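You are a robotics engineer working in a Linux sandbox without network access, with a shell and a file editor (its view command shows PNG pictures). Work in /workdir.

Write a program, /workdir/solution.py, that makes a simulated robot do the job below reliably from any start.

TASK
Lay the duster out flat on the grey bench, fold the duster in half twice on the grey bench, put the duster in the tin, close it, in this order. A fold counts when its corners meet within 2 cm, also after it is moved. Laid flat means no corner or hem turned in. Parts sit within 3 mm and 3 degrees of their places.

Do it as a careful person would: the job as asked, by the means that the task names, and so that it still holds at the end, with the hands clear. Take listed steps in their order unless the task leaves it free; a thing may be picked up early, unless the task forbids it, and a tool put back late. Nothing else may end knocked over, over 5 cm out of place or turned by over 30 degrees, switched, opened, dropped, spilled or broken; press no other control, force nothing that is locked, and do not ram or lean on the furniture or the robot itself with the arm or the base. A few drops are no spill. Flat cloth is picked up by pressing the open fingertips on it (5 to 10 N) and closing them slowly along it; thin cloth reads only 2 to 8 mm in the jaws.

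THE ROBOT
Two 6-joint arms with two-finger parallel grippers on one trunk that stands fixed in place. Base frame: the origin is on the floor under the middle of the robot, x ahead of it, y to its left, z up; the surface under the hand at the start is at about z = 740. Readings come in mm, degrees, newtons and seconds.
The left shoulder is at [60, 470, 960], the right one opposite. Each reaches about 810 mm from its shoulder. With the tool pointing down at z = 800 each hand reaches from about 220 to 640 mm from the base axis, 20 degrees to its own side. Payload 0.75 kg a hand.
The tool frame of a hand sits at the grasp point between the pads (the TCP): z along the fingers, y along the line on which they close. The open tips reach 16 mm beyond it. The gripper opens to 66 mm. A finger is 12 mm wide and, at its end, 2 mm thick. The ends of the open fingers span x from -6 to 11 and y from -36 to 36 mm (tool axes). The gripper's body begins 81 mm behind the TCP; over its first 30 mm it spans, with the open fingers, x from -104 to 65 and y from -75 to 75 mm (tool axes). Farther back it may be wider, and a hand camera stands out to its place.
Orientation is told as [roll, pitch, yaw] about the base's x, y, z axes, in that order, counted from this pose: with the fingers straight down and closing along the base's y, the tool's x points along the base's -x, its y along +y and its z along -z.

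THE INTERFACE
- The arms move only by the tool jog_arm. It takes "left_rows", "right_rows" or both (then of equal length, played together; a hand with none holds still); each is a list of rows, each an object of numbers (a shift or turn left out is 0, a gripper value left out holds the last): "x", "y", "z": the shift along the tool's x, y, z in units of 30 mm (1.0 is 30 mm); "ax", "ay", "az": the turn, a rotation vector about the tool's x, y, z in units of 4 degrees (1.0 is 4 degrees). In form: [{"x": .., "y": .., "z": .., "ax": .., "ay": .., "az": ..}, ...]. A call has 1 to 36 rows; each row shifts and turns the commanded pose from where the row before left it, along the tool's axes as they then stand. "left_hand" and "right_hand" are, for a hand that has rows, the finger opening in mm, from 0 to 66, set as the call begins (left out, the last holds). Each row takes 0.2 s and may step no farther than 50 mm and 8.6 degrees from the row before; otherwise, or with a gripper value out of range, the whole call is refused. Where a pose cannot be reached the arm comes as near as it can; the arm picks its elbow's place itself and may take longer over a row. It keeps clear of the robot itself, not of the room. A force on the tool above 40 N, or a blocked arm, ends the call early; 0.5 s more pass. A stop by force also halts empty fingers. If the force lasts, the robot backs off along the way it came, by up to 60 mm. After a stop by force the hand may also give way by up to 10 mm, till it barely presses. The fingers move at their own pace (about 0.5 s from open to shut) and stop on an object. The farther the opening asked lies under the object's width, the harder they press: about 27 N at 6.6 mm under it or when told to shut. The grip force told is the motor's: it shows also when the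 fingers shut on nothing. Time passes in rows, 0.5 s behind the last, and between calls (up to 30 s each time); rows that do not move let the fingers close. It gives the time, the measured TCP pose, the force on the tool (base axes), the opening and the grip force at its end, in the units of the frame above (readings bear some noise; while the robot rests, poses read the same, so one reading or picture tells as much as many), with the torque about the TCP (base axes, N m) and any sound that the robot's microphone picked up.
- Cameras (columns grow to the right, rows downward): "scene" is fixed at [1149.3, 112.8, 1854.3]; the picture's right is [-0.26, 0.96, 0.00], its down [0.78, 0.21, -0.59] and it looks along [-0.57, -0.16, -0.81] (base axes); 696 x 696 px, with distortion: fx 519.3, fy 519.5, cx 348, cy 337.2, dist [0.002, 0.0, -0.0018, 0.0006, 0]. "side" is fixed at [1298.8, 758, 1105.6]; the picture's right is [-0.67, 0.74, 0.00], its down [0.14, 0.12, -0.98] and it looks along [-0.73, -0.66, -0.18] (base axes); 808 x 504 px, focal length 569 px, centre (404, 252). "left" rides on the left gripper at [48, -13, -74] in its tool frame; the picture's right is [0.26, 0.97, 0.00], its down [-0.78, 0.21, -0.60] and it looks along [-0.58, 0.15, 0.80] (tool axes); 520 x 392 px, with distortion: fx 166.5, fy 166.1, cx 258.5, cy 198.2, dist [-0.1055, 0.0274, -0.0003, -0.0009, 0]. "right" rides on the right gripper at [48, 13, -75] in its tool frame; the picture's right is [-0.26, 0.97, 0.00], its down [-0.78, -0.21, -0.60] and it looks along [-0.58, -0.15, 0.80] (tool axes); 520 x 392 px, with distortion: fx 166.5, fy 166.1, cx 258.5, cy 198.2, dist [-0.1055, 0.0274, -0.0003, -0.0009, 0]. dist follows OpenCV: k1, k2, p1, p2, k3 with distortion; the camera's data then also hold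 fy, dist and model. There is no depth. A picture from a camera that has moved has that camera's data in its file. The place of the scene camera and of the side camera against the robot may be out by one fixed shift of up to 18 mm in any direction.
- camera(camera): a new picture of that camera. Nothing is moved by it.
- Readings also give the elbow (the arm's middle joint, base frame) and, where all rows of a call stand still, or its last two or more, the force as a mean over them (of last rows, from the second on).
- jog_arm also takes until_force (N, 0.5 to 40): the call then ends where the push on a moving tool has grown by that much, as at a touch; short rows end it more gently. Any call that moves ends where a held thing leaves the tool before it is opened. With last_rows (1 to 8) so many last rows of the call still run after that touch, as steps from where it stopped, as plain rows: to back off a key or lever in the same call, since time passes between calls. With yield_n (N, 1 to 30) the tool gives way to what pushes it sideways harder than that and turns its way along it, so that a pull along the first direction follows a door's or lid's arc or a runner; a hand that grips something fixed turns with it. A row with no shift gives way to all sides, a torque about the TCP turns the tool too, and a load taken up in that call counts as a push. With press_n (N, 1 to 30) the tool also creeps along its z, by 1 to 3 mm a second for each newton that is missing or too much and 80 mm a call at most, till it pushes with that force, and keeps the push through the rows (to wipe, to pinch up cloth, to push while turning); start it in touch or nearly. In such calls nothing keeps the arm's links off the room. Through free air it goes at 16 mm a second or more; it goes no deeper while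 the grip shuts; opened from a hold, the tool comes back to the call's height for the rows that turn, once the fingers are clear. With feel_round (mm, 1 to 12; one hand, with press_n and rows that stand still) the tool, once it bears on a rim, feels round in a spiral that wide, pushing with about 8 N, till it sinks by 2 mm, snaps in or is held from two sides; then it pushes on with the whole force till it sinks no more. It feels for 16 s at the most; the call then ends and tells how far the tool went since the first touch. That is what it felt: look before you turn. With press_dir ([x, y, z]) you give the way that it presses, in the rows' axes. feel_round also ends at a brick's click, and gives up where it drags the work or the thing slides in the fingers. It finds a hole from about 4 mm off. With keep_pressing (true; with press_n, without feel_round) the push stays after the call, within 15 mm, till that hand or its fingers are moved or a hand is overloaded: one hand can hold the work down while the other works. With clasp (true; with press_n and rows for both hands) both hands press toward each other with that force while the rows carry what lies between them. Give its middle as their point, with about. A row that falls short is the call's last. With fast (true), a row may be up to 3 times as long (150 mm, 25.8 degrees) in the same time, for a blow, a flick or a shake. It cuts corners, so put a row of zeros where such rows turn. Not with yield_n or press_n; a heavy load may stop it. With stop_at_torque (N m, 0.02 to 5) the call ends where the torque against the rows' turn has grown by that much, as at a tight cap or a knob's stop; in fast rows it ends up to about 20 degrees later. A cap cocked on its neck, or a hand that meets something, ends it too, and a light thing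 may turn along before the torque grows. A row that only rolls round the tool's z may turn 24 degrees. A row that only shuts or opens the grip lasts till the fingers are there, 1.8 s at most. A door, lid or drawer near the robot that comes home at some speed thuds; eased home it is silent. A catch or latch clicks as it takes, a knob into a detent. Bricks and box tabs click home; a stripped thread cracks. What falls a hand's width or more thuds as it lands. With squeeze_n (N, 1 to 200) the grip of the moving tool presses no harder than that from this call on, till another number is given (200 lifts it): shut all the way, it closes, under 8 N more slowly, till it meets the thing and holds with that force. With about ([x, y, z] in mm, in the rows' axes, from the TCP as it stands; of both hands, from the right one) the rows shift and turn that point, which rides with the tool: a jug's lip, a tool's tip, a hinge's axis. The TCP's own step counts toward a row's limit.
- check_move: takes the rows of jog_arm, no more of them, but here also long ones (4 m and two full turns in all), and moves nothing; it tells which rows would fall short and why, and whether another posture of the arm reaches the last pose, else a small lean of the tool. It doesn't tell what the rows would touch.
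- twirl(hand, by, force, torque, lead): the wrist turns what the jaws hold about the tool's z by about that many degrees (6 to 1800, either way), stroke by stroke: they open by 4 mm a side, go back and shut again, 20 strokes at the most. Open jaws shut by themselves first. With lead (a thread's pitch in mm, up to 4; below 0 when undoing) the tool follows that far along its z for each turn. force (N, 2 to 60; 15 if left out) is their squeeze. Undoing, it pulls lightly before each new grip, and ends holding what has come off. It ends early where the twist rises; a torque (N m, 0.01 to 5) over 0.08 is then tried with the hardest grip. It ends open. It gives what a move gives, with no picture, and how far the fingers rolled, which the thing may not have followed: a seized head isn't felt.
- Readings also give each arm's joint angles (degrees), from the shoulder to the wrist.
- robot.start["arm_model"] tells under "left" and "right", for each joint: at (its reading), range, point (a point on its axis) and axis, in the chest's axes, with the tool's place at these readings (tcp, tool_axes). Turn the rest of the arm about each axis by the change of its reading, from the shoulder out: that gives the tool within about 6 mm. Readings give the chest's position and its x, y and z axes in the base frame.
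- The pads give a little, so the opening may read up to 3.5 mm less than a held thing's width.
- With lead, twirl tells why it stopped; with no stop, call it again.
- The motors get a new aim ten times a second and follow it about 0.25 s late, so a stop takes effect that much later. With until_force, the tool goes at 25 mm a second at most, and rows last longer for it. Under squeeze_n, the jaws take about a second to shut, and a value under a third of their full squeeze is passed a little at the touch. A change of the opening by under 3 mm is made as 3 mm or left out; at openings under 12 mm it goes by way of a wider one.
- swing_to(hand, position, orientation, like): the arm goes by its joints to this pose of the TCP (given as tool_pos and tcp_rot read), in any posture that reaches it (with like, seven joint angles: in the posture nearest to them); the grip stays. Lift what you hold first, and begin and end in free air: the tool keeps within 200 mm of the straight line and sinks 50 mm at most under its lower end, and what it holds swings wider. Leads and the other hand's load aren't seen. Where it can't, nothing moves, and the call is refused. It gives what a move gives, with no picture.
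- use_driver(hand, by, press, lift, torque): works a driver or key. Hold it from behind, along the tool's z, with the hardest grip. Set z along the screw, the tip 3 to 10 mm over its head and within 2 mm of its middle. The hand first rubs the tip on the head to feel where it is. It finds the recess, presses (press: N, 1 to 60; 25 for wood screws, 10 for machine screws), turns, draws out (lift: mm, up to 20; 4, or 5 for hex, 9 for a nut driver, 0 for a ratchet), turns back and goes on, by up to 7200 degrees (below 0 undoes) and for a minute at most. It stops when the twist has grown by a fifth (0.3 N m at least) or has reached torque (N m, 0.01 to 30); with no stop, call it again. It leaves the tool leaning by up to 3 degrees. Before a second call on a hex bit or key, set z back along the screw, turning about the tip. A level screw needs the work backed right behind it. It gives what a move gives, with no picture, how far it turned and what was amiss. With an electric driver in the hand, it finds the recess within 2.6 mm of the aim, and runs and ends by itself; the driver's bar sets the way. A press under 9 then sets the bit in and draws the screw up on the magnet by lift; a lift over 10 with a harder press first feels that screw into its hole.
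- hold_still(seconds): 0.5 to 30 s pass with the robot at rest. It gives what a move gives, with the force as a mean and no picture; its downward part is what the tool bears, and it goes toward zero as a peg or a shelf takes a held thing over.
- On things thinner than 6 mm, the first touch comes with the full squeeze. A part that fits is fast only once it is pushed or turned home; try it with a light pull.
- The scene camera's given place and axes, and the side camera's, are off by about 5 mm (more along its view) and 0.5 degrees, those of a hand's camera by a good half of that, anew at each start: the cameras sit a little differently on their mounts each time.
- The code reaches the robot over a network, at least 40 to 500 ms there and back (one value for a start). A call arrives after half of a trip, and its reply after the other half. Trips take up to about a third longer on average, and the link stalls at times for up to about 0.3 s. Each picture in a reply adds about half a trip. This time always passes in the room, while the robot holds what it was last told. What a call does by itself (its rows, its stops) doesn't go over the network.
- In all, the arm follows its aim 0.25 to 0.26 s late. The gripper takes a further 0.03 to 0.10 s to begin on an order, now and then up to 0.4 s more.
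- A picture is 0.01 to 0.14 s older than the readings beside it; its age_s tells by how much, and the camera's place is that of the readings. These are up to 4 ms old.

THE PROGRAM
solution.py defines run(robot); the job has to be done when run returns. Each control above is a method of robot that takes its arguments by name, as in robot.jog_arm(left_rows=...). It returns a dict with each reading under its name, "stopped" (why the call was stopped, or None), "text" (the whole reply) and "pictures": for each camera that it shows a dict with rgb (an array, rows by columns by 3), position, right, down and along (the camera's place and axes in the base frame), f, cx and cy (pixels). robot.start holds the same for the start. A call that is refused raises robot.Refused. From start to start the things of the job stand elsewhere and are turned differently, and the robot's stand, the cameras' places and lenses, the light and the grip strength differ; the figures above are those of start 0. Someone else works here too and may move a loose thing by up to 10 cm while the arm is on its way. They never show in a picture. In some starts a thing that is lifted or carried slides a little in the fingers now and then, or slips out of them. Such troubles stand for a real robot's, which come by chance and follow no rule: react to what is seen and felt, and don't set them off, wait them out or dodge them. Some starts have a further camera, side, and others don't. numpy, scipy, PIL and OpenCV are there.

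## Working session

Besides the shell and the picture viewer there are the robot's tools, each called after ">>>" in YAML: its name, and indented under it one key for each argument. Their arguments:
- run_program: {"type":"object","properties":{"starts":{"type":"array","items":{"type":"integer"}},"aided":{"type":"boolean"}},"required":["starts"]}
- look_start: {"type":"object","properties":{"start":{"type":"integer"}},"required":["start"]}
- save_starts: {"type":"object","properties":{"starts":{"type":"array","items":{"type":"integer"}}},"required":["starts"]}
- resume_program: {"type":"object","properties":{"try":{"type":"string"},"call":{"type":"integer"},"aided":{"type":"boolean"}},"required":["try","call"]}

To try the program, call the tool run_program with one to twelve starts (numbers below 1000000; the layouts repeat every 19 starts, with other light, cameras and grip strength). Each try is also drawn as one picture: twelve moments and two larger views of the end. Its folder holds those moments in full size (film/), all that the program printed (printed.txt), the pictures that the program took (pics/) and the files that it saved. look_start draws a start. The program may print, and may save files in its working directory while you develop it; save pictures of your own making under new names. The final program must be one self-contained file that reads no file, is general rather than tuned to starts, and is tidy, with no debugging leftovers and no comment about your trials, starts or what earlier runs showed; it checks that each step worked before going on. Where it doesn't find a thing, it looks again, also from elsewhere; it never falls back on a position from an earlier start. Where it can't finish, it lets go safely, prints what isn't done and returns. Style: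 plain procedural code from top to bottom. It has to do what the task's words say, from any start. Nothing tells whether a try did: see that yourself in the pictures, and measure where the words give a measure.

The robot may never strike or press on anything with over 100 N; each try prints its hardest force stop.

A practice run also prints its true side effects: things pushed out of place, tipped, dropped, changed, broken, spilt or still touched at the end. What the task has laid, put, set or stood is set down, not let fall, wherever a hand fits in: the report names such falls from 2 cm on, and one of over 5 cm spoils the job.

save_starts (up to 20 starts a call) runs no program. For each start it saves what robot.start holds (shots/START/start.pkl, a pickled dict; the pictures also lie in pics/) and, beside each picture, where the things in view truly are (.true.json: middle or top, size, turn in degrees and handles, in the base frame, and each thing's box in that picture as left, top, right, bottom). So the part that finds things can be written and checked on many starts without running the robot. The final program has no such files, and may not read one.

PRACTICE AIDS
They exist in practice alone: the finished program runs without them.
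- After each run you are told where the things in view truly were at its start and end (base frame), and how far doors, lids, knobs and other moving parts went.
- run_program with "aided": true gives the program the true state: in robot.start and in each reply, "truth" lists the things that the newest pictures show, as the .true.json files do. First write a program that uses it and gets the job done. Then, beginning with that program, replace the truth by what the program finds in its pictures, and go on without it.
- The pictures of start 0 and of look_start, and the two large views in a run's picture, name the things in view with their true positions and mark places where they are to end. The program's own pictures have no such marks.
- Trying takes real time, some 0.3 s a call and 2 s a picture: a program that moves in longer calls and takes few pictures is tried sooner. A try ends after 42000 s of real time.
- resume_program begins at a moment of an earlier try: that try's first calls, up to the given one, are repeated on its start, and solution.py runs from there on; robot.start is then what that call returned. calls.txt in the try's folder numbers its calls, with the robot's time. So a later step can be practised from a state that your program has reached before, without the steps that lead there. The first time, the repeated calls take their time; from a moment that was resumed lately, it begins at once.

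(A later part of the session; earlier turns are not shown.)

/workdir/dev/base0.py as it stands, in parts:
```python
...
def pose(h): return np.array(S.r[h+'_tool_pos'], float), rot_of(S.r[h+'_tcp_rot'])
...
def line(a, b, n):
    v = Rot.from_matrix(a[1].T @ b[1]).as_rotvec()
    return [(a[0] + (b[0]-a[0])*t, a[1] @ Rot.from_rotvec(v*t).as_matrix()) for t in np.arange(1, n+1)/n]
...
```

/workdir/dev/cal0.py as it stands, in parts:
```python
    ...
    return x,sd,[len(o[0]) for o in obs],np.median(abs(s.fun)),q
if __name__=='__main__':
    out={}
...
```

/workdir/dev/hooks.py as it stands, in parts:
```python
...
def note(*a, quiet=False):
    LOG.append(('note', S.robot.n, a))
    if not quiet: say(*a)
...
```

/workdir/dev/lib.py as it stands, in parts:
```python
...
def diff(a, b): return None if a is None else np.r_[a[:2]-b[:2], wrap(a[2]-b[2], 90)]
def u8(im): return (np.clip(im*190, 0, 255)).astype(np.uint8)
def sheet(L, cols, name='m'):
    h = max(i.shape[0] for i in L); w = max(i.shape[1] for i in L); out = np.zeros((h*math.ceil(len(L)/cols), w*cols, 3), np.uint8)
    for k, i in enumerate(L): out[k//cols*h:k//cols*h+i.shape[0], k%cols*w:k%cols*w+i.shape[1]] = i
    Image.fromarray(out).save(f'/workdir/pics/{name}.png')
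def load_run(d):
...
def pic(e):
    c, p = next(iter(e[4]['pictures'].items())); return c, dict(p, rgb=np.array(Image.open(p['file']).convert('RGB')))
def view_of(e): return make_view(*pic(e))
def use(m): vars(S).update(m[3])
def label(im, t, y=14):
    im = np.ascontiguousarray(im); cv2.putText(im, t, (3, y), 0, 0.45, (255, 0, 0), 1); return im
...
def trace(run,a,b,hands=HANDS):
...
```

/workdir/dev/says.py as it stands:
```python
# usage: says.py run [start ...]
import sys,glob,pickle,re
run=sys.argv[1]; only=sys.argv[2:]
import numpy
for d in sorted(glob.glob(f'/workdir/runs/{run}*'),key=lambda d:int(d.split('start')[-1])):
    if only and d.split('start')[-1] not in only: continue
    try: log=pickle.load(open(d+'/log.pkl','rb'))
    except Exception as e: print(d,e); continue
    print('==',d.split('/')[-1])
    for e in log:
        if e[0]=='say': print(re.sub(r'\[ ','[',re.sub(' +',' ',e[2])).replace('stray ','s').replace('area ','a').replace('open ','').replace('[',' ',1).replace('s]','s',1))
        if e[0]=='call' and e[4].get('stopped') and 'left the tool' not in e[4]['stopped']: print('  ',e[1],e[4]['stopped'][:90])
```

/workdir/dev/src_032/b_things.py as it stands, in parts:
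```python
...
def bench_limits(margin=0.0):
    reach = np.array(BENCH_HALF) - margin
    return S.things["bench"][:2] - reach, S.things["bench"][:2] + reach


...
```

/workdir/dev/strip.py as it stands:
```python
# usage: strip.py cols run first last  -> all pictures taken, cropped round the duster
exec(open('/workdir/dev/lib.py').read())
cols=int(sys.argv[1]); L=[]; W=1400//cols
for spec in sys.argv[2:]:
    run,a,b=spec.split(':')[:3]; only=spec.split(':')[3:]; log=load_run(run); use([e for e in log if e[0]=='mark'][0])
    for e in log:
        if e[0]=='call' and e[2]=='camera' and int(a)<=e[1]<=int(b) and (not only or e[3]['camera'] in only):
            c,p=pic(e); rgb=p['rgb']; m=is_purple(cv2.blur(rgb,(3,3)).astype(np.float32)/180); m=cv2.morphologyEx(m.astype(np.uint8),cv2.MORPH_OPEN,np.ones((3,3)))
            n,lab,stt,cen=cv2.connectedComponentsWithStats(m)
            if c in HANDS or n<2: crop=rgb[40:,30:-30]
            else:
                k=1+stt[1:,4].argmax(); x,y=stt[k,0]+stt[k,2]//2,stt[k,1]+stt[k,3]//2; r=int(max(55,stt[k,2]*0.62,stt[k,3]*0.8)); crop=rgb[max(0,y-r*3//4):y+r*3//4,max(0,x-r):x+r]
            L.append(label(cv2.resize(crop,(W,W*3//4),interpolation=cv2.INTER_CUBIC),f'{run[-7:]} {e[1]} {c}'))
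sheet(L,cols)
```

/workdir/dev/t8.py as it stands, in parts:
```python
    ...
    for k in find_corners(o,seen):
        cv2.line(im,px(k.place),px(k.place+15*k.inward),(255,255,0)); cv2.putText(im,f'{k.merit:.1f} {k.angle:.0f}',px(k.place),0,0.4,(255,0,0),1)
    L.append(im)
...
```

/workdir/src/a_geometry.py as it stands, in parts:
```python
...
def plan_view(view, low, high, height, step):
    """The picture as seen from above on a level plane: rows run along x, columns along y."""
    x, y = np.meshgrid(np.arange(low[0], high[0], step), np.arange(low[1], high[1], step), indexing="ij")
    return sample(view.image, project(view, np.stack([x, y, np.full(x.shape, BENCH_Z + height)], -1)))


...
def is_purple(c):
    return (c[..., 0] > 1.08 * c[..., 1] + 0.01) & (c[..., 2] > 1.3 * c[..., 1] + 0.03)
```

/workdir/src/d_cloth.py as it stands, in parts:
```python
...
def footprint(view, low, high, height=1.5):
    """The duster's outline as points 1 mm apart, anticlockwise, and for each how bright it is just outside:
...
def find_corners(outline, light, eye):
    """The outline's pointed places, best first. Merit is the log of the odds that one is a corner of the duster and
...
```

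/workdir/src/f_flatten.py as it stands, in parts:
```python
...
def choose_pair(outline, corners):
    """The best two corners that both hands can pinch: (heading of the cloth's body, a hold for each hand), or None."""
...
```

```bash
cd /workdir; sed -i "s/LOG.append(('note', S.robot.n, a))/LOG.append(('note', S.robot.n, tuple(str(x) if isinstance(x, Exception) else x for x in a)))/" dev/hooks.py; mkdir -p runs/bad; mv runs/036_start10 runs/bad/ ; python3 dev/says.py 036 0 3 4 6 7 8 | cut -c1-110 | grep -E "==|hang|quick|slow|stopped" | head -60; python3 dev/sees.py 10 036_start0 036_start3 036_start4 036_start6 036_start7 036_start8 036_start15 036_start16
```

```text
== 036_start0
 67 80s hang z [151 197 272 295] [69 183 193 200 234 329] [2.2, 1.9]
 71 84s quick z [165 185 286 303] [45 191 194 208 235 334] [2.2, 1.9]
 74 88s slow z [164 185 288 303] [43 193 195 209 236 335] [2.2, 1.9]
 121 158s hang z [58 72 263 265] [173 184 194 208 267 270] [2.4, 1.9]
 125 162s quick z [79 87 271 274] [187 191 196 208 268 284] [2.4, 1.9]
 128 166s slow z [82 93 270 275] [187 191 200 207 264 282] [2.4, 1.9]
 189 255s hang z [60 63 259 259] [197 200 219 226 286 310] [1.7, 1.7]
 193 260s quick z [80 80 267 269] [194 195 219 223 283 306] [1.7, 1.7]
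 196 264s slow z [77 80 266 267] [195 195 219 224 283 306] [1.7, 1.7]
== 036_start3
 57 68s hang z [134 176 263 272] [69 111 170 201 222 253] [1.9, 2.1]
 86 112s hang z [73 115 265 276] [183 193 200 228 245 317] [1.6, 1.6]
 123 168s hang z [60 68 262 262] [196 202 220 245 296 315] [2.1, 1.9]
 160 227s hang z [58 63 276 283] [213 226 229 235 307 332] [1.9, 1.6]
 200 292s hang z [101 109 289 303] [188 196 223 243 285 318] [1.9, 2.1]
== 036_start4
 65 77s hang z [49 78 255 269] [154 196 201 208 250 283] [2.0, 2.2]
 69 81s quick z [57 62 259 276] [188 209 218 224 270 314] [2.0, 2.0]
 72 85s slow z [59 62 260 273] [195 210 219 223 268 317] [2.0, 2.0]
 98 130s hang z [52 64 270 271] [211 212 218 239 300 320] [1.7, 1.4]
 102 135s quick z [62 72 273 279] [204 215 219 241 301 320] [1.4, 1.4]
 105 140s slow z [67 76 277 277] [205 215 217 241 300 319] [1.7, 1.4]
 140 188s hang z [63 69 261 263] [193 200 229 251 305 315] [2.2, 1.7]
 144 192s quick z [75 78 268 272] [195 201 226 251 305 314] [2.2, 1.7]
 147 196s slow z [76 83 267 269] [194 201 229 251 306 315] [2.2, 1.7]
 195 274s hang z [80 87 276 277] [191 197 220 227 287 304] [1.7, 2.2]
 199 279s quick z [94 123 283 285] [192 198 215 229 265 311] [1.7, 2.2]
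 202 283s slow z [93 99 283 286] [190 200 230 246 300 314] [1.7, 2.2]
== 036_start6
 63 81s hang z [92 94 262 283] [130 181 184 202 217 256] [1.7, 2.0]
 67 87s quick z [90 95 277 289] [179 188 196 201 262 267] [1.7, 1.7]
 70 92s slow z [88 96 276 286] [184 186 195 201 264 266] [1.7, 1.7]
 113 163s hang z [72 82 245 265] [165 197 198 245 284 285] [2.1, 2.0]
 117 173s quick z [79 90 251 273] [166 201 202 243 282 292] [2.1, 2.5]
 120 180s slow z [77 89 251 273] [164 198 201 245 281 291] [2.1, 2.5]
 151 228s hang z [53 67 265 272] [199 218 225 254 294 338] [1.7, 1.5]
 155 234s quick z [57 81 271 280] [197 228 231 254 301 341] [1.7, 1.5]
 158 238s slow z [57 83 273 280] [198 223 232 254 297 342] [1.7, 1.7]
   176 stopped in row 29 (left hand): the arm was blocked (hand on the other arm); the commanded 
   178 stopped in row 8 (right hand): the arm was blocked (hand on the other arm); the commanded 
   179 stopped in row 6 (right hand): the arm was blocked (hand on the other arm); the commanded 
   180 stopped in row 4 (left hand): the arm was blocked (hand on the other arm); the commanded p
   181 stopped in row 23 (right hand): the arm was blocked (hand on the other arm); the commanded
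   183 stopped in row 6 (right hand): the arm was blocked (hand on the other arm); the commanded 
   184 stopped in row 4 (left hand): the arm was blocked (hand on the other arm); the commanded p
   185 stopped in row 4 (right hand): the arm was blocked (hand on the other arm); the commanded 
   186 stopped in row 25 (right hand): the arm was blocked (hand on the other arm); the commanded
== 036_start7
 62 89s hang z [58 77 258 266] [193 202 231 236 289 322] [1.9, 2.2]
 94 143s hang z [57 58 260 262] [202 205 237 252 314 322] [1.9, 2.2]
 152 240s hang z [55 60 292 293] [233 236 237 237 327 340] [1.9, 1.9]
 179 282s hang z [79 81 256 282] [178 202 235 235 300 304] [1.9, 1.9]
== 036_start8
 59 76s hang z [139 174 269 288] [54 182 185 188 235 305] [1.6, 1.6]
 63 81s quick z [154 183 277 298] [68 175 192 194 226 305] [1.6, 1.6]
 66 85s slow z [146 179 271 297] [62 175 191 195 227 304] [1.6, 1.6]
   71 stopped in row 1 (left hand): the force on the tool passed its limit at 49 N (the readings
 102 141s hang z [42 72 263 276] [193 227 238 242 297 337] [1.9, 1.6]
 106 146s quick z [48 78 271 279] [195 229 232 233 304 324] [1.6, 1.6]
```

View /workdir/pics/m.png

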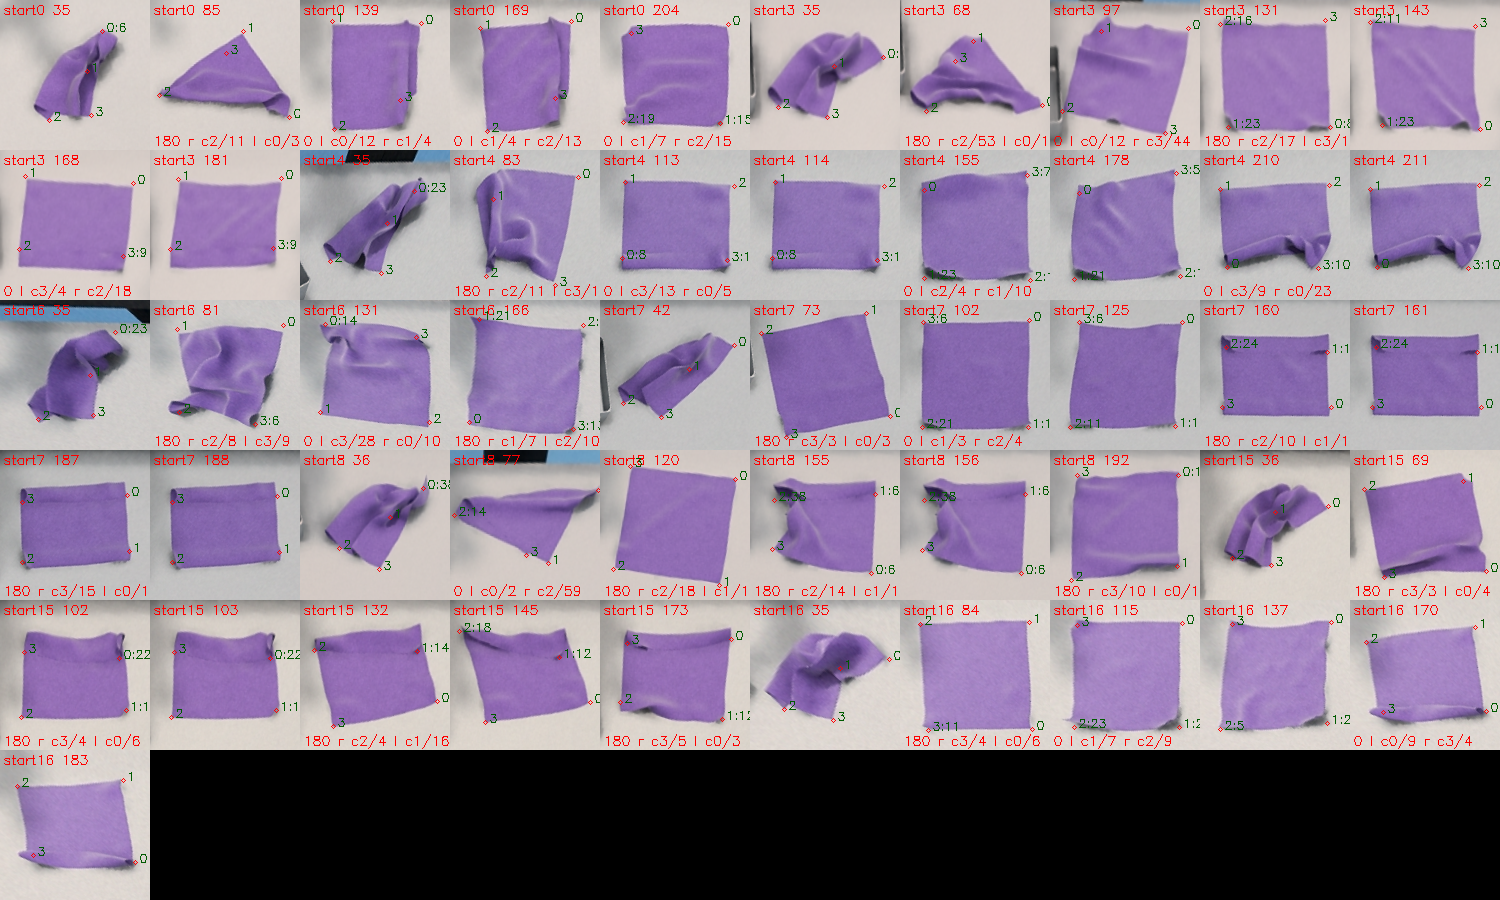

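```bash
cd /workdir; cat > dev/hangs.py <<'E'
exec(open('/workdir/dev/lib.py').read())
cols=int(sys.argv[1]); L=[]; W=1500//cols
for spec in sys.argv[2:]:
    run,a,b=spec.split(':')[:3]; only=spec.split(':')[3:]; log=load_run(run); use([e for e in log if e[0]=='mark'][0])
    for e in log:
        if e[0]=='call' and e[2]=='camera' and int(a)<=e[1]<=int(b) and e[3]['camera'] in only:
            c,p=pic(e); rgb=p['rgb']; m=is_purple(cv2.blur(rgb,(3,3)).astype(np.float32)/180); m=cv2.morphologyEx(m.astype(np.uint8),cv2.MORPH_OPEN,np.ones((3,3)))
            n,lab,stt,cen=cv2.connectedComponentsWithStats(m)
            if n<2: continue
            k=1+stt[1:,4].argmax(); x,y=stt[k,0]+stt[k,2]//2,stt[k,1]+stt[k,3]//2; r=int(max(55,stt[k,2]*0.6,stt[k,3]*0.6)); crop=rgb[max(0,y-r):y+r,max(0,x-r):x+r].astype(np.float32)
            crop=np.clip((crop-20)*1.35,0,255).astype(np.uint8)
            L.append(label(cv2.resize(crop,(W,W),interpolation=cv2.INTER_CUBIC),f'{run[-7:]} {e[1]} {c}'))
sheet(L,cols)
E
python3 dev/hangs.py 6 036_start0:118:129:side 036_start0:185:197:side 036_start4:60:200:side 036_start7:55:185:side 036_start3:120:165:side
```

```text
(no output)
```

View /workdir/pics/m.png

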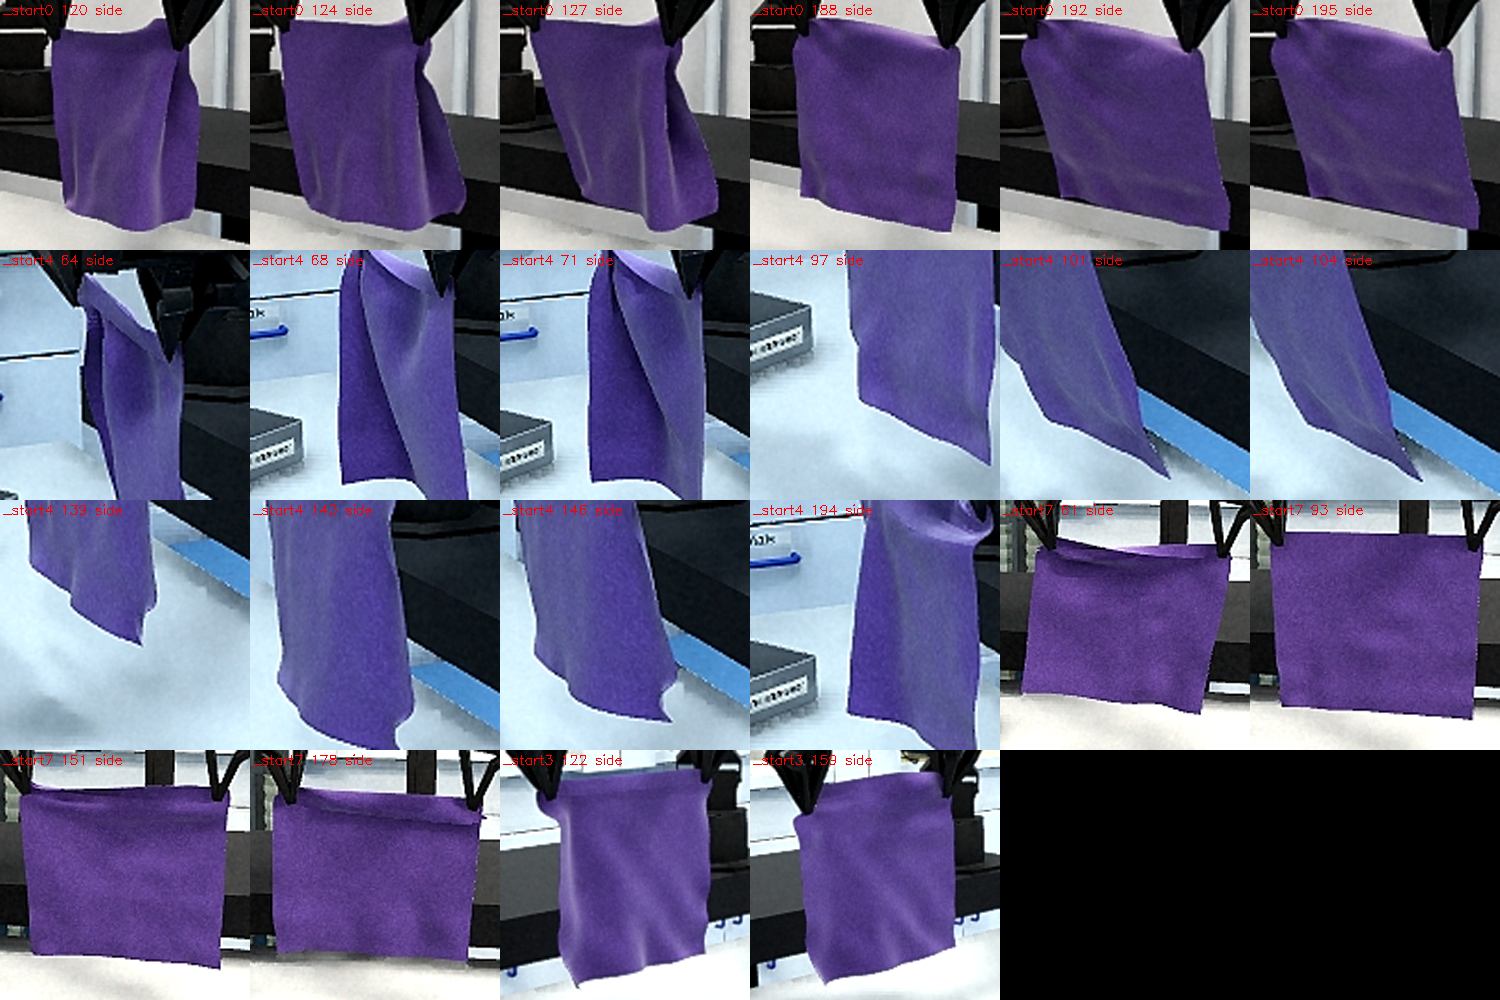

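```bash
cd /workdir; python3 dev/says.py 036 7 15 16 3 | grep -E "==|swe|flipped" | cut -c1-90; python3 dev/strip.py 5 036_start15:128:146 036_start16:108:138:left:right 036_start7:158:160
```

```text
== 036_start3
 129 179s flipped
 131 184s no sweep
 131 184s no sweep
 140 198s swept left 10.0 0.0 [225 230 239 240 302 356]
 141 200s no sweep
 166 238s flipped
 168 242s no sweep
 168 242s no sweep
 168 242s no sweep
 178 260s swept left 10.0 45.0 [167 171 234 239 247 329]
== 036_start7
 100 155s flipped
 112 178s swept right 20.0 45.0 [223 234 235 242 300 357]
 113 179s no sweep
 113 179s no sweep
 122 196s swept left 10.0 45.0 [233 235 237 240 298 366]
 158 252s flipped
 160 258s no sweep
 160 258s no sweep
 160 258s no sweep
 160 258s no sweep
 185 294s flipped
 187 298s no sweep
 187 298s no sweep
 187 298s no sweep
 187 298s no sweep
== 036_start15
 100 155s flipped
 102 158s no sweep
 102 158s no sweep
 102 158s no sweep
 102 158s no sweep
 130 202s flipped
 142 225s swept right 10.0 45.0 [126 193 207 231 237 336]
 143 227s no sweep
 143 227s no sweep
 143 227s no sweep
 171 274s flipped
 173 280s no sweep
 173 280s no sweep
 173 280s no sweep
 183 299s swept left 10.0 45.0 [139 204 210 227 233 342]
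== 036_start16
 113 151s flipped
 123 171s swept right 10.0 45.0 [230 236 236 245 312 356]
 124 172s no sweep
 124 172s no sweep
 134 188s swept left 10.0 45.0 [231 234 236 237 294 364]
 168 238s flipped
 180 257s swept right 10.0 45.0 [163 191 236 240 246 339]
 181 258s no sweep
 181 258s no sweep
 181 258s no sweep
```

View /workdir/pics/m.png

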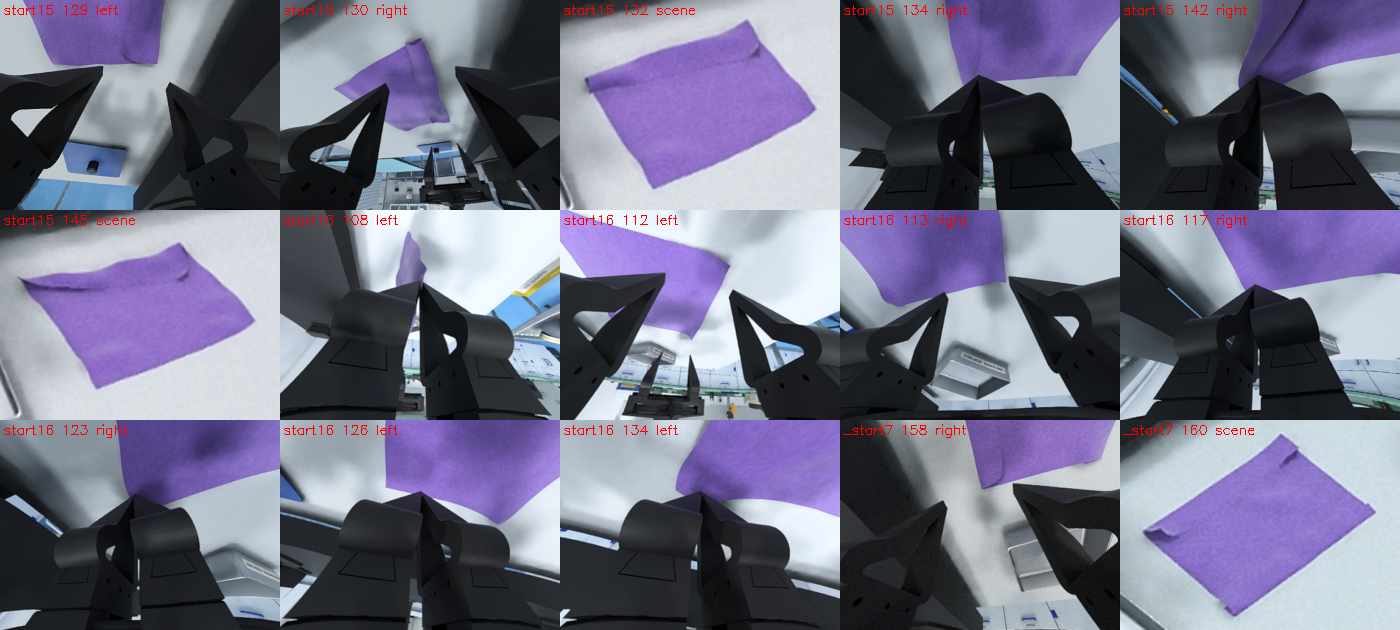

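```bash
cd /workdir; python3 dev/says.py 036 15 16 13 17 18| grep -E "==|hang|slow|pair" | cut -c1-90; python3 - <<'E'
exec(open('/workdir/dev/lib.py').read())
L=[]
for run,a,b in (('036_start7',175,182),('036_start15',118,126),('036_start15',160,168),('036_start4',136,149)):
    log=load_run(run); use([e for e in log if e[0]=='mark'][0])
    for e in log:
        if e[0]=='call' and e[2]=='camera' and a<=e[1]<=b:
            c,p=pic(e); rgb=p['rgb']; m=is_purple(cv2.blur(rgb,(3,3)).astype(np.float32)/180); m=cv2.morphologyEx(m.astype(np.uint8),cv2.MORPH_OPEN,np.ones((3,3)))
            n,lab,stt,cen=cv2.connectedComponentsWithStats(m)
            if n<2: continue
            k=1+stt[1:,4].argmax(); x,y=stt[k,0]+stt[k,2]//2,stt[k,1]+stt[k,3]//2; r=int(max(55,stt[k,2]*0.6,stt[k,3]*0.6)); crop=rgb[max(0,y-r):y+r,max(0,x-r):x+r].astype(np.float32)
            L.append(label(cv2.resize(np.clip((crop-20)*1.35,0,255).astype(np.uint8),(250,250),interpolation=cv2.INTER_CUBIC),f'{run[-7:]} {e[1]} {c}'))
sheet(L,6)
E
```

```text
== 036_start13
 37 46s pair 180.0 r c2/12 l c3/10
 62 79s hang z [55 119 260 278] [195 200 206 224 232 310] [1.9, 2.2]
 73 103s pair 0.0 l c3/12 r c0/7
 103 143s hang z [58 83 239 260] [158 208 222 245 268 321] [1.9, 1.9]
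 114 167s pair 180.0 r c1/11 l c2/22
 139 200s hang z [57 89 262 276] [191 206 234 240 302 313] [1.9, 1.9]
 148 217s pair 180.0 r c0/13 l c3/8
 182 264s pair 0.0 l c2/37 r c1/45
 203 291s hang z [101 112 264 296] [163 184 234 242 277 312] [2.2, 1.6]
== 036_start15
 36 51s pair 180.0 r c3/3 l c0/4
 58 82s hang z [81 106 258 275] [152 194 223 240 288 289] [1.9, 2.2]
 69 108s pair 180.0 r c3/4 l c0/6
 94 143s hang z [101 111 260 264] [150 163 237 245 274 301] [2.2, 1.6]
 103 158s pair 180.0 r c2/4 l c1/16
 124 190s hang z [71 113 242 264] [133 198 236 244 265 312] [1.7, 2.2]
 145 232s pair 180.0 r c3/5 l c0/3
 165 262s hang z [65 79 264 269] [192 202 231 237 288 322] [2.0, 1.7]
== 036_start16
 35 41s pair 180.0 r c3/4 l c0/6
 66 78s hang z [51 64 253 286] [205 225 233 235 308 327] [2.0, 1.5]
 73 86s slow z [59 89 260 291] [207 224 232 240 306 327] [2.0, 1.7]
 84 110s pair 0.0 l c1/7 r c2/9
 100 132s hang z [56 61 258 260] [200 202 227 252 306 319] [1.8, 2.1]
 107 140s slow z [71 80 262 265] [200 202 231 251 309 318] [1.8, 2.2]
 137 196s pair 0.0 l c0/9 r c3/4
 155 218s hang z [59 87 249 258] [168 201 229 245 279 319] [2.1, 2.2]
 162 227s slow z [75 85 250 264] [171 201 241 244 288 321] [2.1, 2.2]
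 183 263s pair 0.0 l c1/12 r c2/10
 198 284s hang z [58 75 259 260] [188 202 221 251 296 315] [2.0, 2.1]
 205 293s slow z [74 83 265 268] [194 203 236 252 310 319] [2.0, 2.1]
== 036_start17
 37 43s pair 180.0 r c2/9 l c3/10
 64 76s hang z [44 54 258 286] [205 212 222 244 297 323] [2.0, 0.6]
 75 99s pair 0.0 l c3/12 r c0/10
 97 128s hang z [57 69 253 262] [194 196 222 235 290 310] [2.0, 2.2]
 128 185s pair 0.0 l c2/9 r c1/12
 148 210s hang z [67 83 289 289] [206 223 224 237 298 331] [1.7, 1.9]
 180 266s pair 180.0 r c1/28 l c2/9
 207 300s hang z [68 77 265 269] [188 201 226 233 298 304] [2.0, 1.8]
== 036_start18
 37 48s pair 0.0 l c0/17 r c2/56
 72 95s hang z [163 188 262 278] [43 156 190 196 207 320] [2.2, 1.8]
 79 104s slow z [165 196 265 285] [51 156 193 203 210 327] [2.2, 1.8]
 90 128s pair 180.0 r c2/4 l c1/5
 110 155s hang z [66 187 262 269] [142 142 156 202 248 289] [1.8, 2.2]
 117 164s slow z [74 155 270 274] [121 204 216 245 269 286] [1.8, 2.2]
 128 189s pair 0.0 l c1/6 r c0/3
 154 223s hang z [66 79 269 282] [204 205 206 212 291 294] [1.8, 1.8]
 161 232s slow z [68 99 274 287] [181 205 208 216 270 294] [1.8, 1.8]
 170 249s pair 0.0 l c2/5 r c3/2
 196 285s hang z [79 108 228 255] [139 188 211 218 227 315] [2.2, 2.2]
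 203 295s slow z [88 118 237 261] [141 192 215 224 234 321] [2.2, 2.2]
```

View /workdir/pics/m.png

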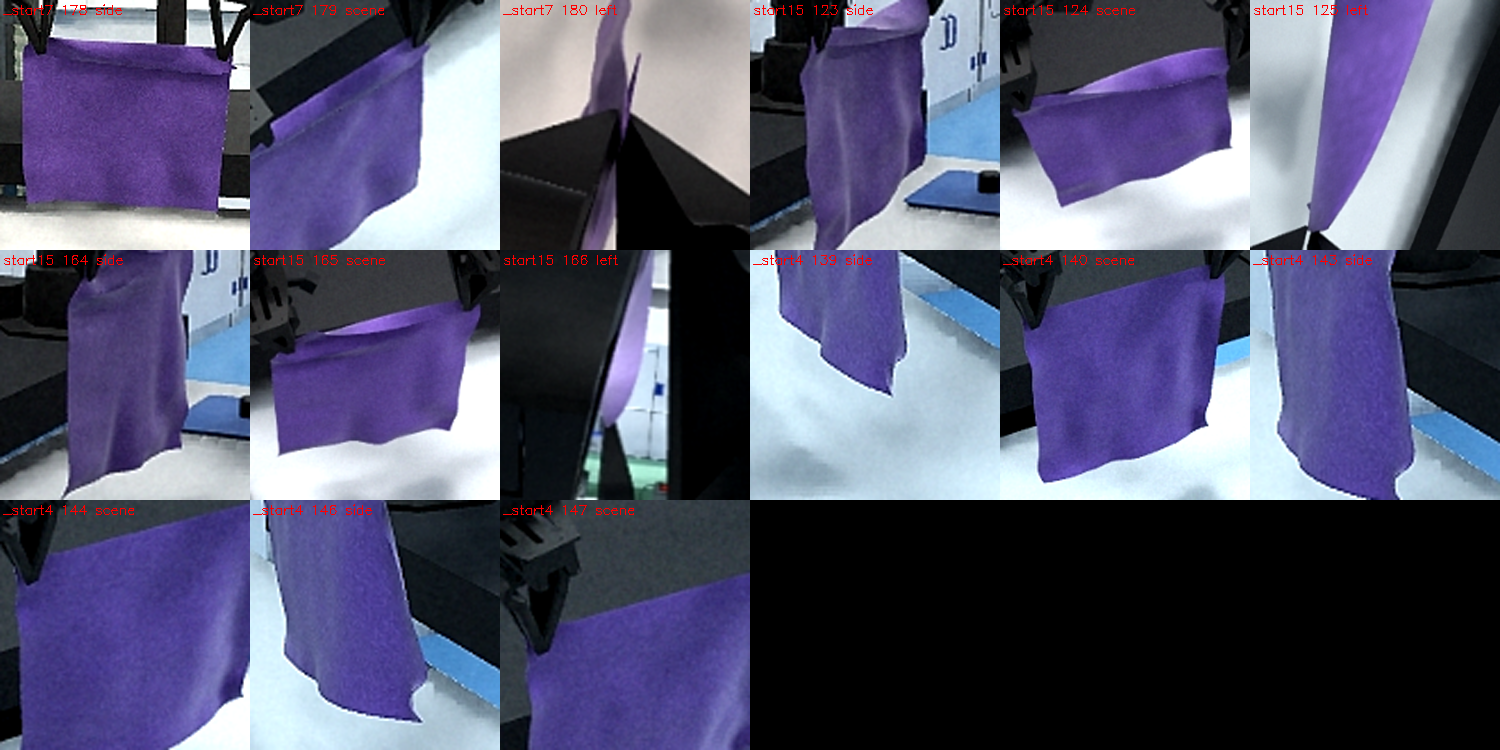

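```bash
cd /workdir; cat > dev/chain.py <<'E'
# 2D chain: does the trailing row land flat?
import numpy as np, itertools
G=9810.; C=23.
def sim(rows, z0, n=8, res=40, mu=.6, ty=.64, thy=25, damp=.01, lag=.07, drag=0.3, tail=0.8, rec=False):
    # all parameters broadcast to B; rows: B x R x 2
    rows=np.asarray(rows,float); B=len(rows); b=lambda v: np.broadcast_to(np.asarray(v,float),(B,)).copy()
    z0,res,mu,ty,thy,damp,lag,drag=map(b,(z0,res,mu,ty,thy,damp,lag,drag)); res=np.radians(res); thy=np.radians(thy)
    P=np.zeros((B,n+1),complex); P[:]=1j*(z0[:,None]-C*np.arange(n+1)); P[:,-1]=P[:,-2]+C*(np.sin(res)-1j*np.cos(res))
    V=np.zeros_like(P); m=np.ones(n+1); m[-1]=.5
    tau=(ty*.5*G*C)[:,None]; k=tau/thy[:,None]
    rest=np.zeros((B,n)); rest[:,-1]=res+np.minimum(np.sin(res)/ty,1)*thy
    way=np.concatenate([np.zeros((B,1)),np.cumsum(rows[...,0]+1j*rows[...,1],1)],1)+1j*z0[:,None]
    dt=2.5e-4; ks=2.5e6; h1=way[:,0].copy(); h2=h1.copy(); R=rows.shape[1]; last=None; out=[]
    for s in range(int((R*.2+tail)/dt)):
        t=s*dt/.2; i=min(int(t),R-1); aim=way[:,i]+(way[:,i+1]-way[:,i])*min(t-i,1)
        h1+=(aim-h1)*dt/lag; v=(h1-h2)/lag; h2+=v*dt; P[:,0]=h2; V[:,0]=v
        D=np.diff(P,axis=1); L=abs(D); U=D/L
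        f=(ks*(L-C)+300*(np.diff(V,axis=1)*U.conj()).real)*U
        th=np.angle(U/np.concatenate([np.full((B,1),-1j),U[:,:-1]],1))
        if last is None: last=th
        th=last+(th-last+np.pi)%(2*np.pi)-np.pi
        rest=np.clip(rest,th-thy[:,None],th+thy[:,None])
        M=k*(th-rest+damp[:,None]*(th-last)/dt)+50*k*(th-np.clip(th,-3.05,3.05)); last=th
        q=(M-np.concatenate([M[:,1:],np.zeros((B,1))],1))/L*1j*U+f
        F=np.zeros_like(P); F[:,:-1]+=q; F[:,1:]-=q
        V+=dt*(F/m-1j*G-drag[:,None]*V)
        hit=(P.imag+V.imag*dt<0)&(V.imag<0); dn=np.where(hit,-V.imag,0)
        V=np.sign(V.real)*np.maximum(abs(V.real)-mu[:,None]*dn,0)+1j*(V.imag+dn)
        P+=V*dt
        if rec and s%400==0: out.append(P.copy())
    ok=(abs(th[:,-1])<1.2)&(abs(th[:,-2])<1.2)&(abs(th[:,-3])<1.2)
    return (ok,out) if rec else ok
def rows_of(points, step):
    out=[]
    for a,b in zip(points,points[1:]):
        d=np.subtract(b,a); c=int(np.ceil(np.hypot(*d)/step)); out+=[d/c]*c
    return out
def score(paths, grid):
    R=max(len(p[1]) for p in paths); keys=list(grid); combos=list(itertools.product(*grid.values()))
    rows=np.array([np.vstack([p[1],np.zeros((R-len(p[1]),2))]) for p in paths for c in combos])
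    kw={k:np.array([c[i] for p in paths for c in combos]) for i,k in enumerate(keys)}
    z0=np.array([p[0] for p in paths for c in combos])+kw.pop('dz')
    return sim(rows,z0,**kw).reshape([len(paths)]+[len(v) for v in grid.values()])
if __name__=='__main__':
    L=184
    paths={'now':(L+47,rows_of([(0,47),(55,10),(247,-150)],16)),
     'arc':(L+8,rows_of([(0,8),(60,-2),(110,-15),(150,-35),(190,-70),(230,-125),(250,-160)],20)),
     'arc50':(L+15,rows_of([(0,15),(50,10),(100,-2),(145,-20),(185,-48),(220,-90),(250,-160)],50)),
     'fast1':(L+20,np.array([(110,-20),(70,-60),(30,-40),(25,-35),(15,-25)])),
     'fast2':(L+20,np.array([(140,-10),(60,-80),(25,-40),(15,-30),(10,-20)])),
     'fast3':(L+25,np.array([(80,0),(110,-70),(40,-70),(15,-30),(5,-15)])),
     'pre':(L+25,np.array([(-50,0),(-50,0),(100,0),(100,-70),(35,-70),(15,-40)]))}
    grid=dict(res=[0,15,30,45,60,80],dz=[-12,0,15],mu=[.4,.8],thy=[10,30],damp=[.005,.03])
    ok=score(list(paths.values()),grid)
    for k,o in zip(paths,ok): print(k.ljust(6),'res',o.mean((1,2,3,4)).round(2),'dz',o.mean((0,2,3,4)).round(2),'mu',o.mean((0,1,3,4)).round(2),'thy',o.mean((0,1,2,4)).round(2),'damp',o.mean((0,1,2,3)).round(2))
E
time python3 dev/chain.py
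```

```text
now    res [0.71 0.   0.   0.   0.   0.  ] dz [0.17 0.02 0.17] mu [0.12 0.11] thy [0.11 0.12] damp [0.12 0.11]
arc    res [1.   0.75 0.67 0.5  0.54 0.5 ] dz [0.88 0.9  0.21] mu [0.57 0.75] thy [0.71 0.61] damp [0.68 0.64]
arc50  res [1.   1.   0.83 0.67 0.71 0.75] dz [0.67 1.   0.81] mu [0.65 1.  ] thy [0.82 0.83] damp [0.85 0.81]
fast1  res [0.92 0.88 0.92 0.92 0.92 0.92] dz [1.   1.   0.73] mu [0.89 0.93] thy [0.96 0.86] damp [0.82 1.  ]
fast2  res [0.96 0.96 0.83 0.92 0.92 0.88] dz [0.98 1.   0.75] mu [0.85 0.97] thy [0.92 0.9 ] damp [0.83 0.99]
fast3  res [1.   0.96 0.96 0.92 0.92 0.92] dz [0.92 0.98 0.94] mu [0.9  0.99] thy [0.99 0.9 ] damp [0.96 0.93]
pre    res [0.58 0.58 0.75 0.83 0.88 0.79] dz [1.   0.88 0.33] mu [0.64 0.83] thy [0.82 0.65] damp [0.67 0.81]
real	0m20.791s
user	0m20.225s
sys	0m0.555s
```

```bash
cd /workdir; cat > dev/chain2.py <<'E'
from chain import *
import sys
rng=np.random.default_rng(int(sys.argv[1])); L=184; TR=float(sys.argv[2])
def path(p):
    h,w=p[0],p[1:].reshape(2,-1); dx=np.abs(w[0]); dx=dx/dx.sum()*TR; dz=np.abs(w[1]); dz=dz/dz.sum()*(L+h-35)
    return L+h,np.c_[dx,-dz]
def cases(n): return dict(res=rng.uniform(20,90,n),dz=rng.uniform(-22,22,n),mu=rng.uniform(.35,.9,n),thy=rng.uniform(8,35,n),damp=rng.uniform(.004,.03,n),lag=rng.uniform(.05,.11,n),drag=rng.uniform(0.2,2.5,n),ty=rng.uniform(.4,1.0,n))
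def ev(ps,n):
    c=cases(n); rows=np.array([path(p)[1] for p in ps]).repeat(n,0); kw={k:np.tile(v,len(ps)) for k,v in c.items()}
    z0=np.array([path(p)[0] for p in ps]).repeat(n)+kw.pop('dz'); ok=sim(rows,z0,tail=.6,**kw).reshape(len(ps),n)
    return ok.mean(1)-np.array([np.hypot(*path(p)[1].T).max()>140 for p in ps]),ok,c
mean=np.r_[25, 80,100,40,20,10, 5,60,60,30,15.]; sd=np.r_[10,[25.]*10]
for it in range(7):
    ps=mean+sd*rng.normal(size=(40,len(mean))); ps[:,1:]=abs(ps[:,1:]); s=ev(ps,60)[0]; top=ps[np.argsort(-s)[:9]]; mean=top.mean(0); sd=.5*sd+.5*top.std(0)
s,ok,c=ev([mean],1500); print(TR,s,path(mean)[0]-L,path(mean)[1].round().tolist())
for k,v in c.items(): print(k,[round(ok[0][(v>=a)&(v<=b)].mean(),2) for a,b in zip(np.quantile(v,[0,.25,.5,.75]),np.quantile(v,[.25,.5,.75,1]))])
E
cd dev; (python3 chain2.py 1 250 > /tmp/a.txt &  python3 chain2.py 2 210 > /tmp/b.txt; wait); cat /tmp/a.txt /tmp/b.txt | sed 's/np.float64//g'
```

```text
250.0 [0.964] 13.260725626882419 [[120.0, -27.0], [84.0, -65.0], [30.0, -24.0], [7.0, -22.0], [9.0, -24.0]]
res [(0.99), (1.0), (0.96), (0.9)]
dz [(0.98), (0.98), (0.97), (0.93)]
mu [(0.92), (0.95), (0.99), (0.99)]
thy [(0.95), (0.96), (0.97), (0.97)]
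damp [(0.95), (0.96), (0.97), (0.97)]
lag [(0.99), (0.97), (0.97), (0.93)]
drag [(0.97), (0.96), (0.96), (0.97)]
ty [(1.0), (0.99), (0.97), (0.89)]
210.0 [0.97933333] 24.448995460443143 [[8.0, -17.0], [127.0, -43.0], [40.0, -59.0], [21.0, -26.0], [14.0, -28.0]]
res [(1.0), (1.0), (0.97), (0.95)]
dz [(0.97), (1.0), (0.99), (0.95)]
mu [(0.94), (0.98), (0.99), (1.0)]
thy [(0.99), (0.98), (0.99), (0.97)]
damp [(0.97), (0.98), (0.99), (0.98)]
lag [(0.99), (0.99), (0.98), (0.96)]
drag [(0.98), (0.98), (0.98), (0.98)]
ty [(0.99), (1.0), (0.99), (0.93)]
```

```bash
cd /workdir; python3 - <<'E'
exec(open('/workdir/dev/lib.py').read())
for run,n in (('036_start8',71),('035_start1',194),('035_start12',323),('035_start13',383),('035_start14',82)):
    print(run); trace(run,n-2,n)
E
```

```text
036_start8
69 95s l [284.4 139.8   2.6] yaw-90 z[  0.  -10.1] F1 g1.6 r [ 285.  -139.8    3.1] yaw-90 z[-0.  10.1] F1 g1.6  
70 96s l [284.2 139.9   0.1] yaw-90 z[ -2.3 -10.1] F12 g1.6 r [ 283.4 -141.1    0.3] yaw-90 z[-2.2 10. ] F12 g1.6  
71 97s l [264.5 140.7   2.2] yaw-90 z[-4.6 -8.5] F0 g29.8 r [ 255.3 -142.     3.1] yaw-89 z[-6.2  8. ] F20 g63.2 stopped in row 1 (left hand): the force on the tool passed its limit at 49 N (the readings are from after the stop); the commanded pose is now the measured one ['stopped in row 1 (left hand): the force on the tool passed its limit at 49 N (the readings are from after the stop); the commanded pose is now the measured one']
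035_start1
192 311s l [284.4 150.3   3.9] yaw90 z[  0.4 -10. ] F3 g1.8 r [283.5 -40.4   2. ] yaw90 z[-0.2  9.9] F3 g2.1  
193 312s l [284.2 148.9   2.7] yaw90 z[-2.  -9.8] F6 g1.8 r [284.1 -38.6   1.1] yaw89 z[-2.2  9.9] F7 g2.1  
194 314s l [271.5 146.8   4.3] yaw89 z[-3.4 -9.3] F1 g58.6 r [281.7 -35.3   2.2] yaw90 z[-2.1 10.2] F5 g65.6 stopped in row 1 (left hand): the force on the tool passed its limit at 40 N (the readings are from after the stop); the commanded pose is now the measured one ['stopped in row 1 (left hand): the force on the tool passed its limit at 40 N (the readings are from after the stop); the commanded pose is now the measured one']
035_start12
321 506s l [284.   65.2   4.5] yaw-90 z[ -0.1 -29. ] F4 g2.2 r [284.5 -65.9   5. ] yaw-66 z[-3.9  9.3] F3 g1.6  
322 507s l [285.2  64.    4. ] yaw-89 z[ -1.5 -29.1] F7 g2.2 r [284.4 -65.7   3.4] yaw-66 z[-6.1  9.3] F6 g1.6  
323 508s l [273.3  62.2   4.9] yaw-89 z[ -3.2 -28.9] F0 g55.5 r [283.2 -64.6   3.8] yaw-66 z[-6.3  9.2] F4 g65.4 stopped in row 1 (left hand): the force on the tool passed its limit at 40 N (the readings are from after the stop); the commanded pose is now the measured one ['stopped in row 1 (left hand): the force on the tool passed its limit at 40 N (the readings are from after the stop); the commanded pose is now the measured one']
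035_start13
381 632s l [284.3 105.7   3. ] yaw-90 z[ 0.1 -9.9] F2 g2.5 r [ 283.6 -104.6    2.7] yaw90 z[-0.2  9.9] F2 g0.0  
382 633s l [284.2 103.9   2.2] yaw-90 z[-1.6 -9.8] F8 g2.5 r [ 283.  -104.5   -0.2] yaw89 z[-2.4 10. ] F12 g0.0  
383 634s l [282.8 102.2   2.6] yaw-90 z[-1.7 -9.9] F5 g65.4 r [ 271.  -101.4    1.3] yaw90 z[-3.5  9.4] F-0 g27.3 stopped in row 1 (right hand): the force on the tool passed its limit at 40 N (the readings are from after the stop); the commanded pose is now the measured one ['stopped in row 1 (right hand): the force on the tool passed its limit at 40 N (the readings are from after the stop); the commanded pose is now the measured one']
035_start14
80 113s l [265.9 117.5   3.6] yaw-90 z[ -1.9 -10. ] F6 g66.0 r [ 265.4 -111.2    4.3] yaw-91 z[-1.8 10. ] F8 g66.0  
81 115s l [247.  120.3   3.6] yaw-87 z[ -0.3 -12. ] F2 g66.0 r [ 251.  -113.7    5.7] yaw-93 z[ 0.2 12.1] F4 g66.0  
82 116s l [248.5 120.8   3.4] yaw-87 z[ -0.2 -11.9] F1 g66.0 r [ 251.4 -113.5    6. ] yaw-93 z[ 0.2 12.2] F-0 g66.0 stopped in row 1 (left hand): the arm was blocked (hand on the robot's body); the commanded pose is now the measured one ["stopped in row 1 (left hand): the arm was blocked (hand on the robot's body); the commanded pose is now the measured one"]
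```

```bash
cd /workdir; cat > dev/pick.py <<'E'
# usage: pick.py cols run:call,call ... -> corners found and the pair chosen
exec(open('/workdir/dev/lib.py').read())
def note(*a,**k): pass
L=[]; cols=int(sys.argv[1]); W=1500//cols
for spec in sys.argv[2:]:
    run,ns=spec.split(':'); ns=[int(n) for n in ns.split(',')]; log=load_run(run)
    for e in log:
        if e[0]=='mark' and e[2]=='see' and e[1] in ns:
            use(e); c=[x for x in log if x[0]=='call' and x[1]<=e[1] and 'scene' in x[4]['pictures']][-1]; v=view_of(c); st=380/W
            o,light=footprint(v,*bench_limits(-30.)); cs=find_corners(o,light,v.place)[:7]; lo=(o.min(0)+o.max(0))/2-190
            im=label(u8(plan_view(v,lo,lo+379.9,1.5,st)),f'{run[4:]} {e[1]} x{lo[0]+190:.0f}'); px=lambda p: tuple(map(int,((p[:2]-lo)[::-1]/st)))
            for k in cs: cv2.putText(im,f'{k.merit:.1f}',px(k.place),0,0.4,(0,90,0),1); cv2.circle(im,px(k.place),2,(0,255,0),1)
            t=time.time(); pair=choose_pair(o,cs)
            if pair:
                for h,g in pair[1].items(): cv2.line(im,px(g.pose[0]+28*g.pose[1][:,1]),px(g.pose[0]-28*g.pose[1][:,1]),(255,0,0) if h=='left' else (0,0,255),2)
                label(im,f'{pair[0]:.0f} {time.time()-t:.1f}s',W-5)
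            L.append(im)
sheet(L,cols)
E
python3 dev/says.py 035 12 18 14 17 | grep -E "==|SEE" | awk '/==/{printf "\n%s ",$2;next}{printf "%s(%s) ",$1,$9}'; python3 dev/pick.py 6 035_start1:71,106,146,173 035_start5:75,117,253 035_start13:135,171 035_start3:72 036_start0:85 036_start3:68
```

```text
035_start12 39(0.43) 72(0.99) 82(1.0) 110(0.51) 147(0.35) 191(0.46) 217(0.46) 244(0.51) 283(0.42) 329(0.44) 355(0.46) 386(0.46) 
035_start14 45(0.32) 84(0.56) 112(1.0) 122(1.0) 145(0.53) 174(0.32) 216(0.56) 250(1.0) 276(0.52) 305(0.35) 335(0.5) 364(0.51) 389(0.81) 
035_start17 37(0.35) 70(0.78) 100(0.99) 129(0.95) 139(1.0) 159(0.51) 185(0.36) 227(1.0) 253(0.52) 288(0.35) 328(0.44) 356(1.0) 389(1.0) 417(0.98) 
035_start18 46(0.33) 84(0.55) 109(0.92) 140(0.95) 149(0.89) 159(1.0) 185(0.52) 224(0.37) 267(0.48) 302(0.5) 329(0.5) 363(0.5) 396(0.57) 
```

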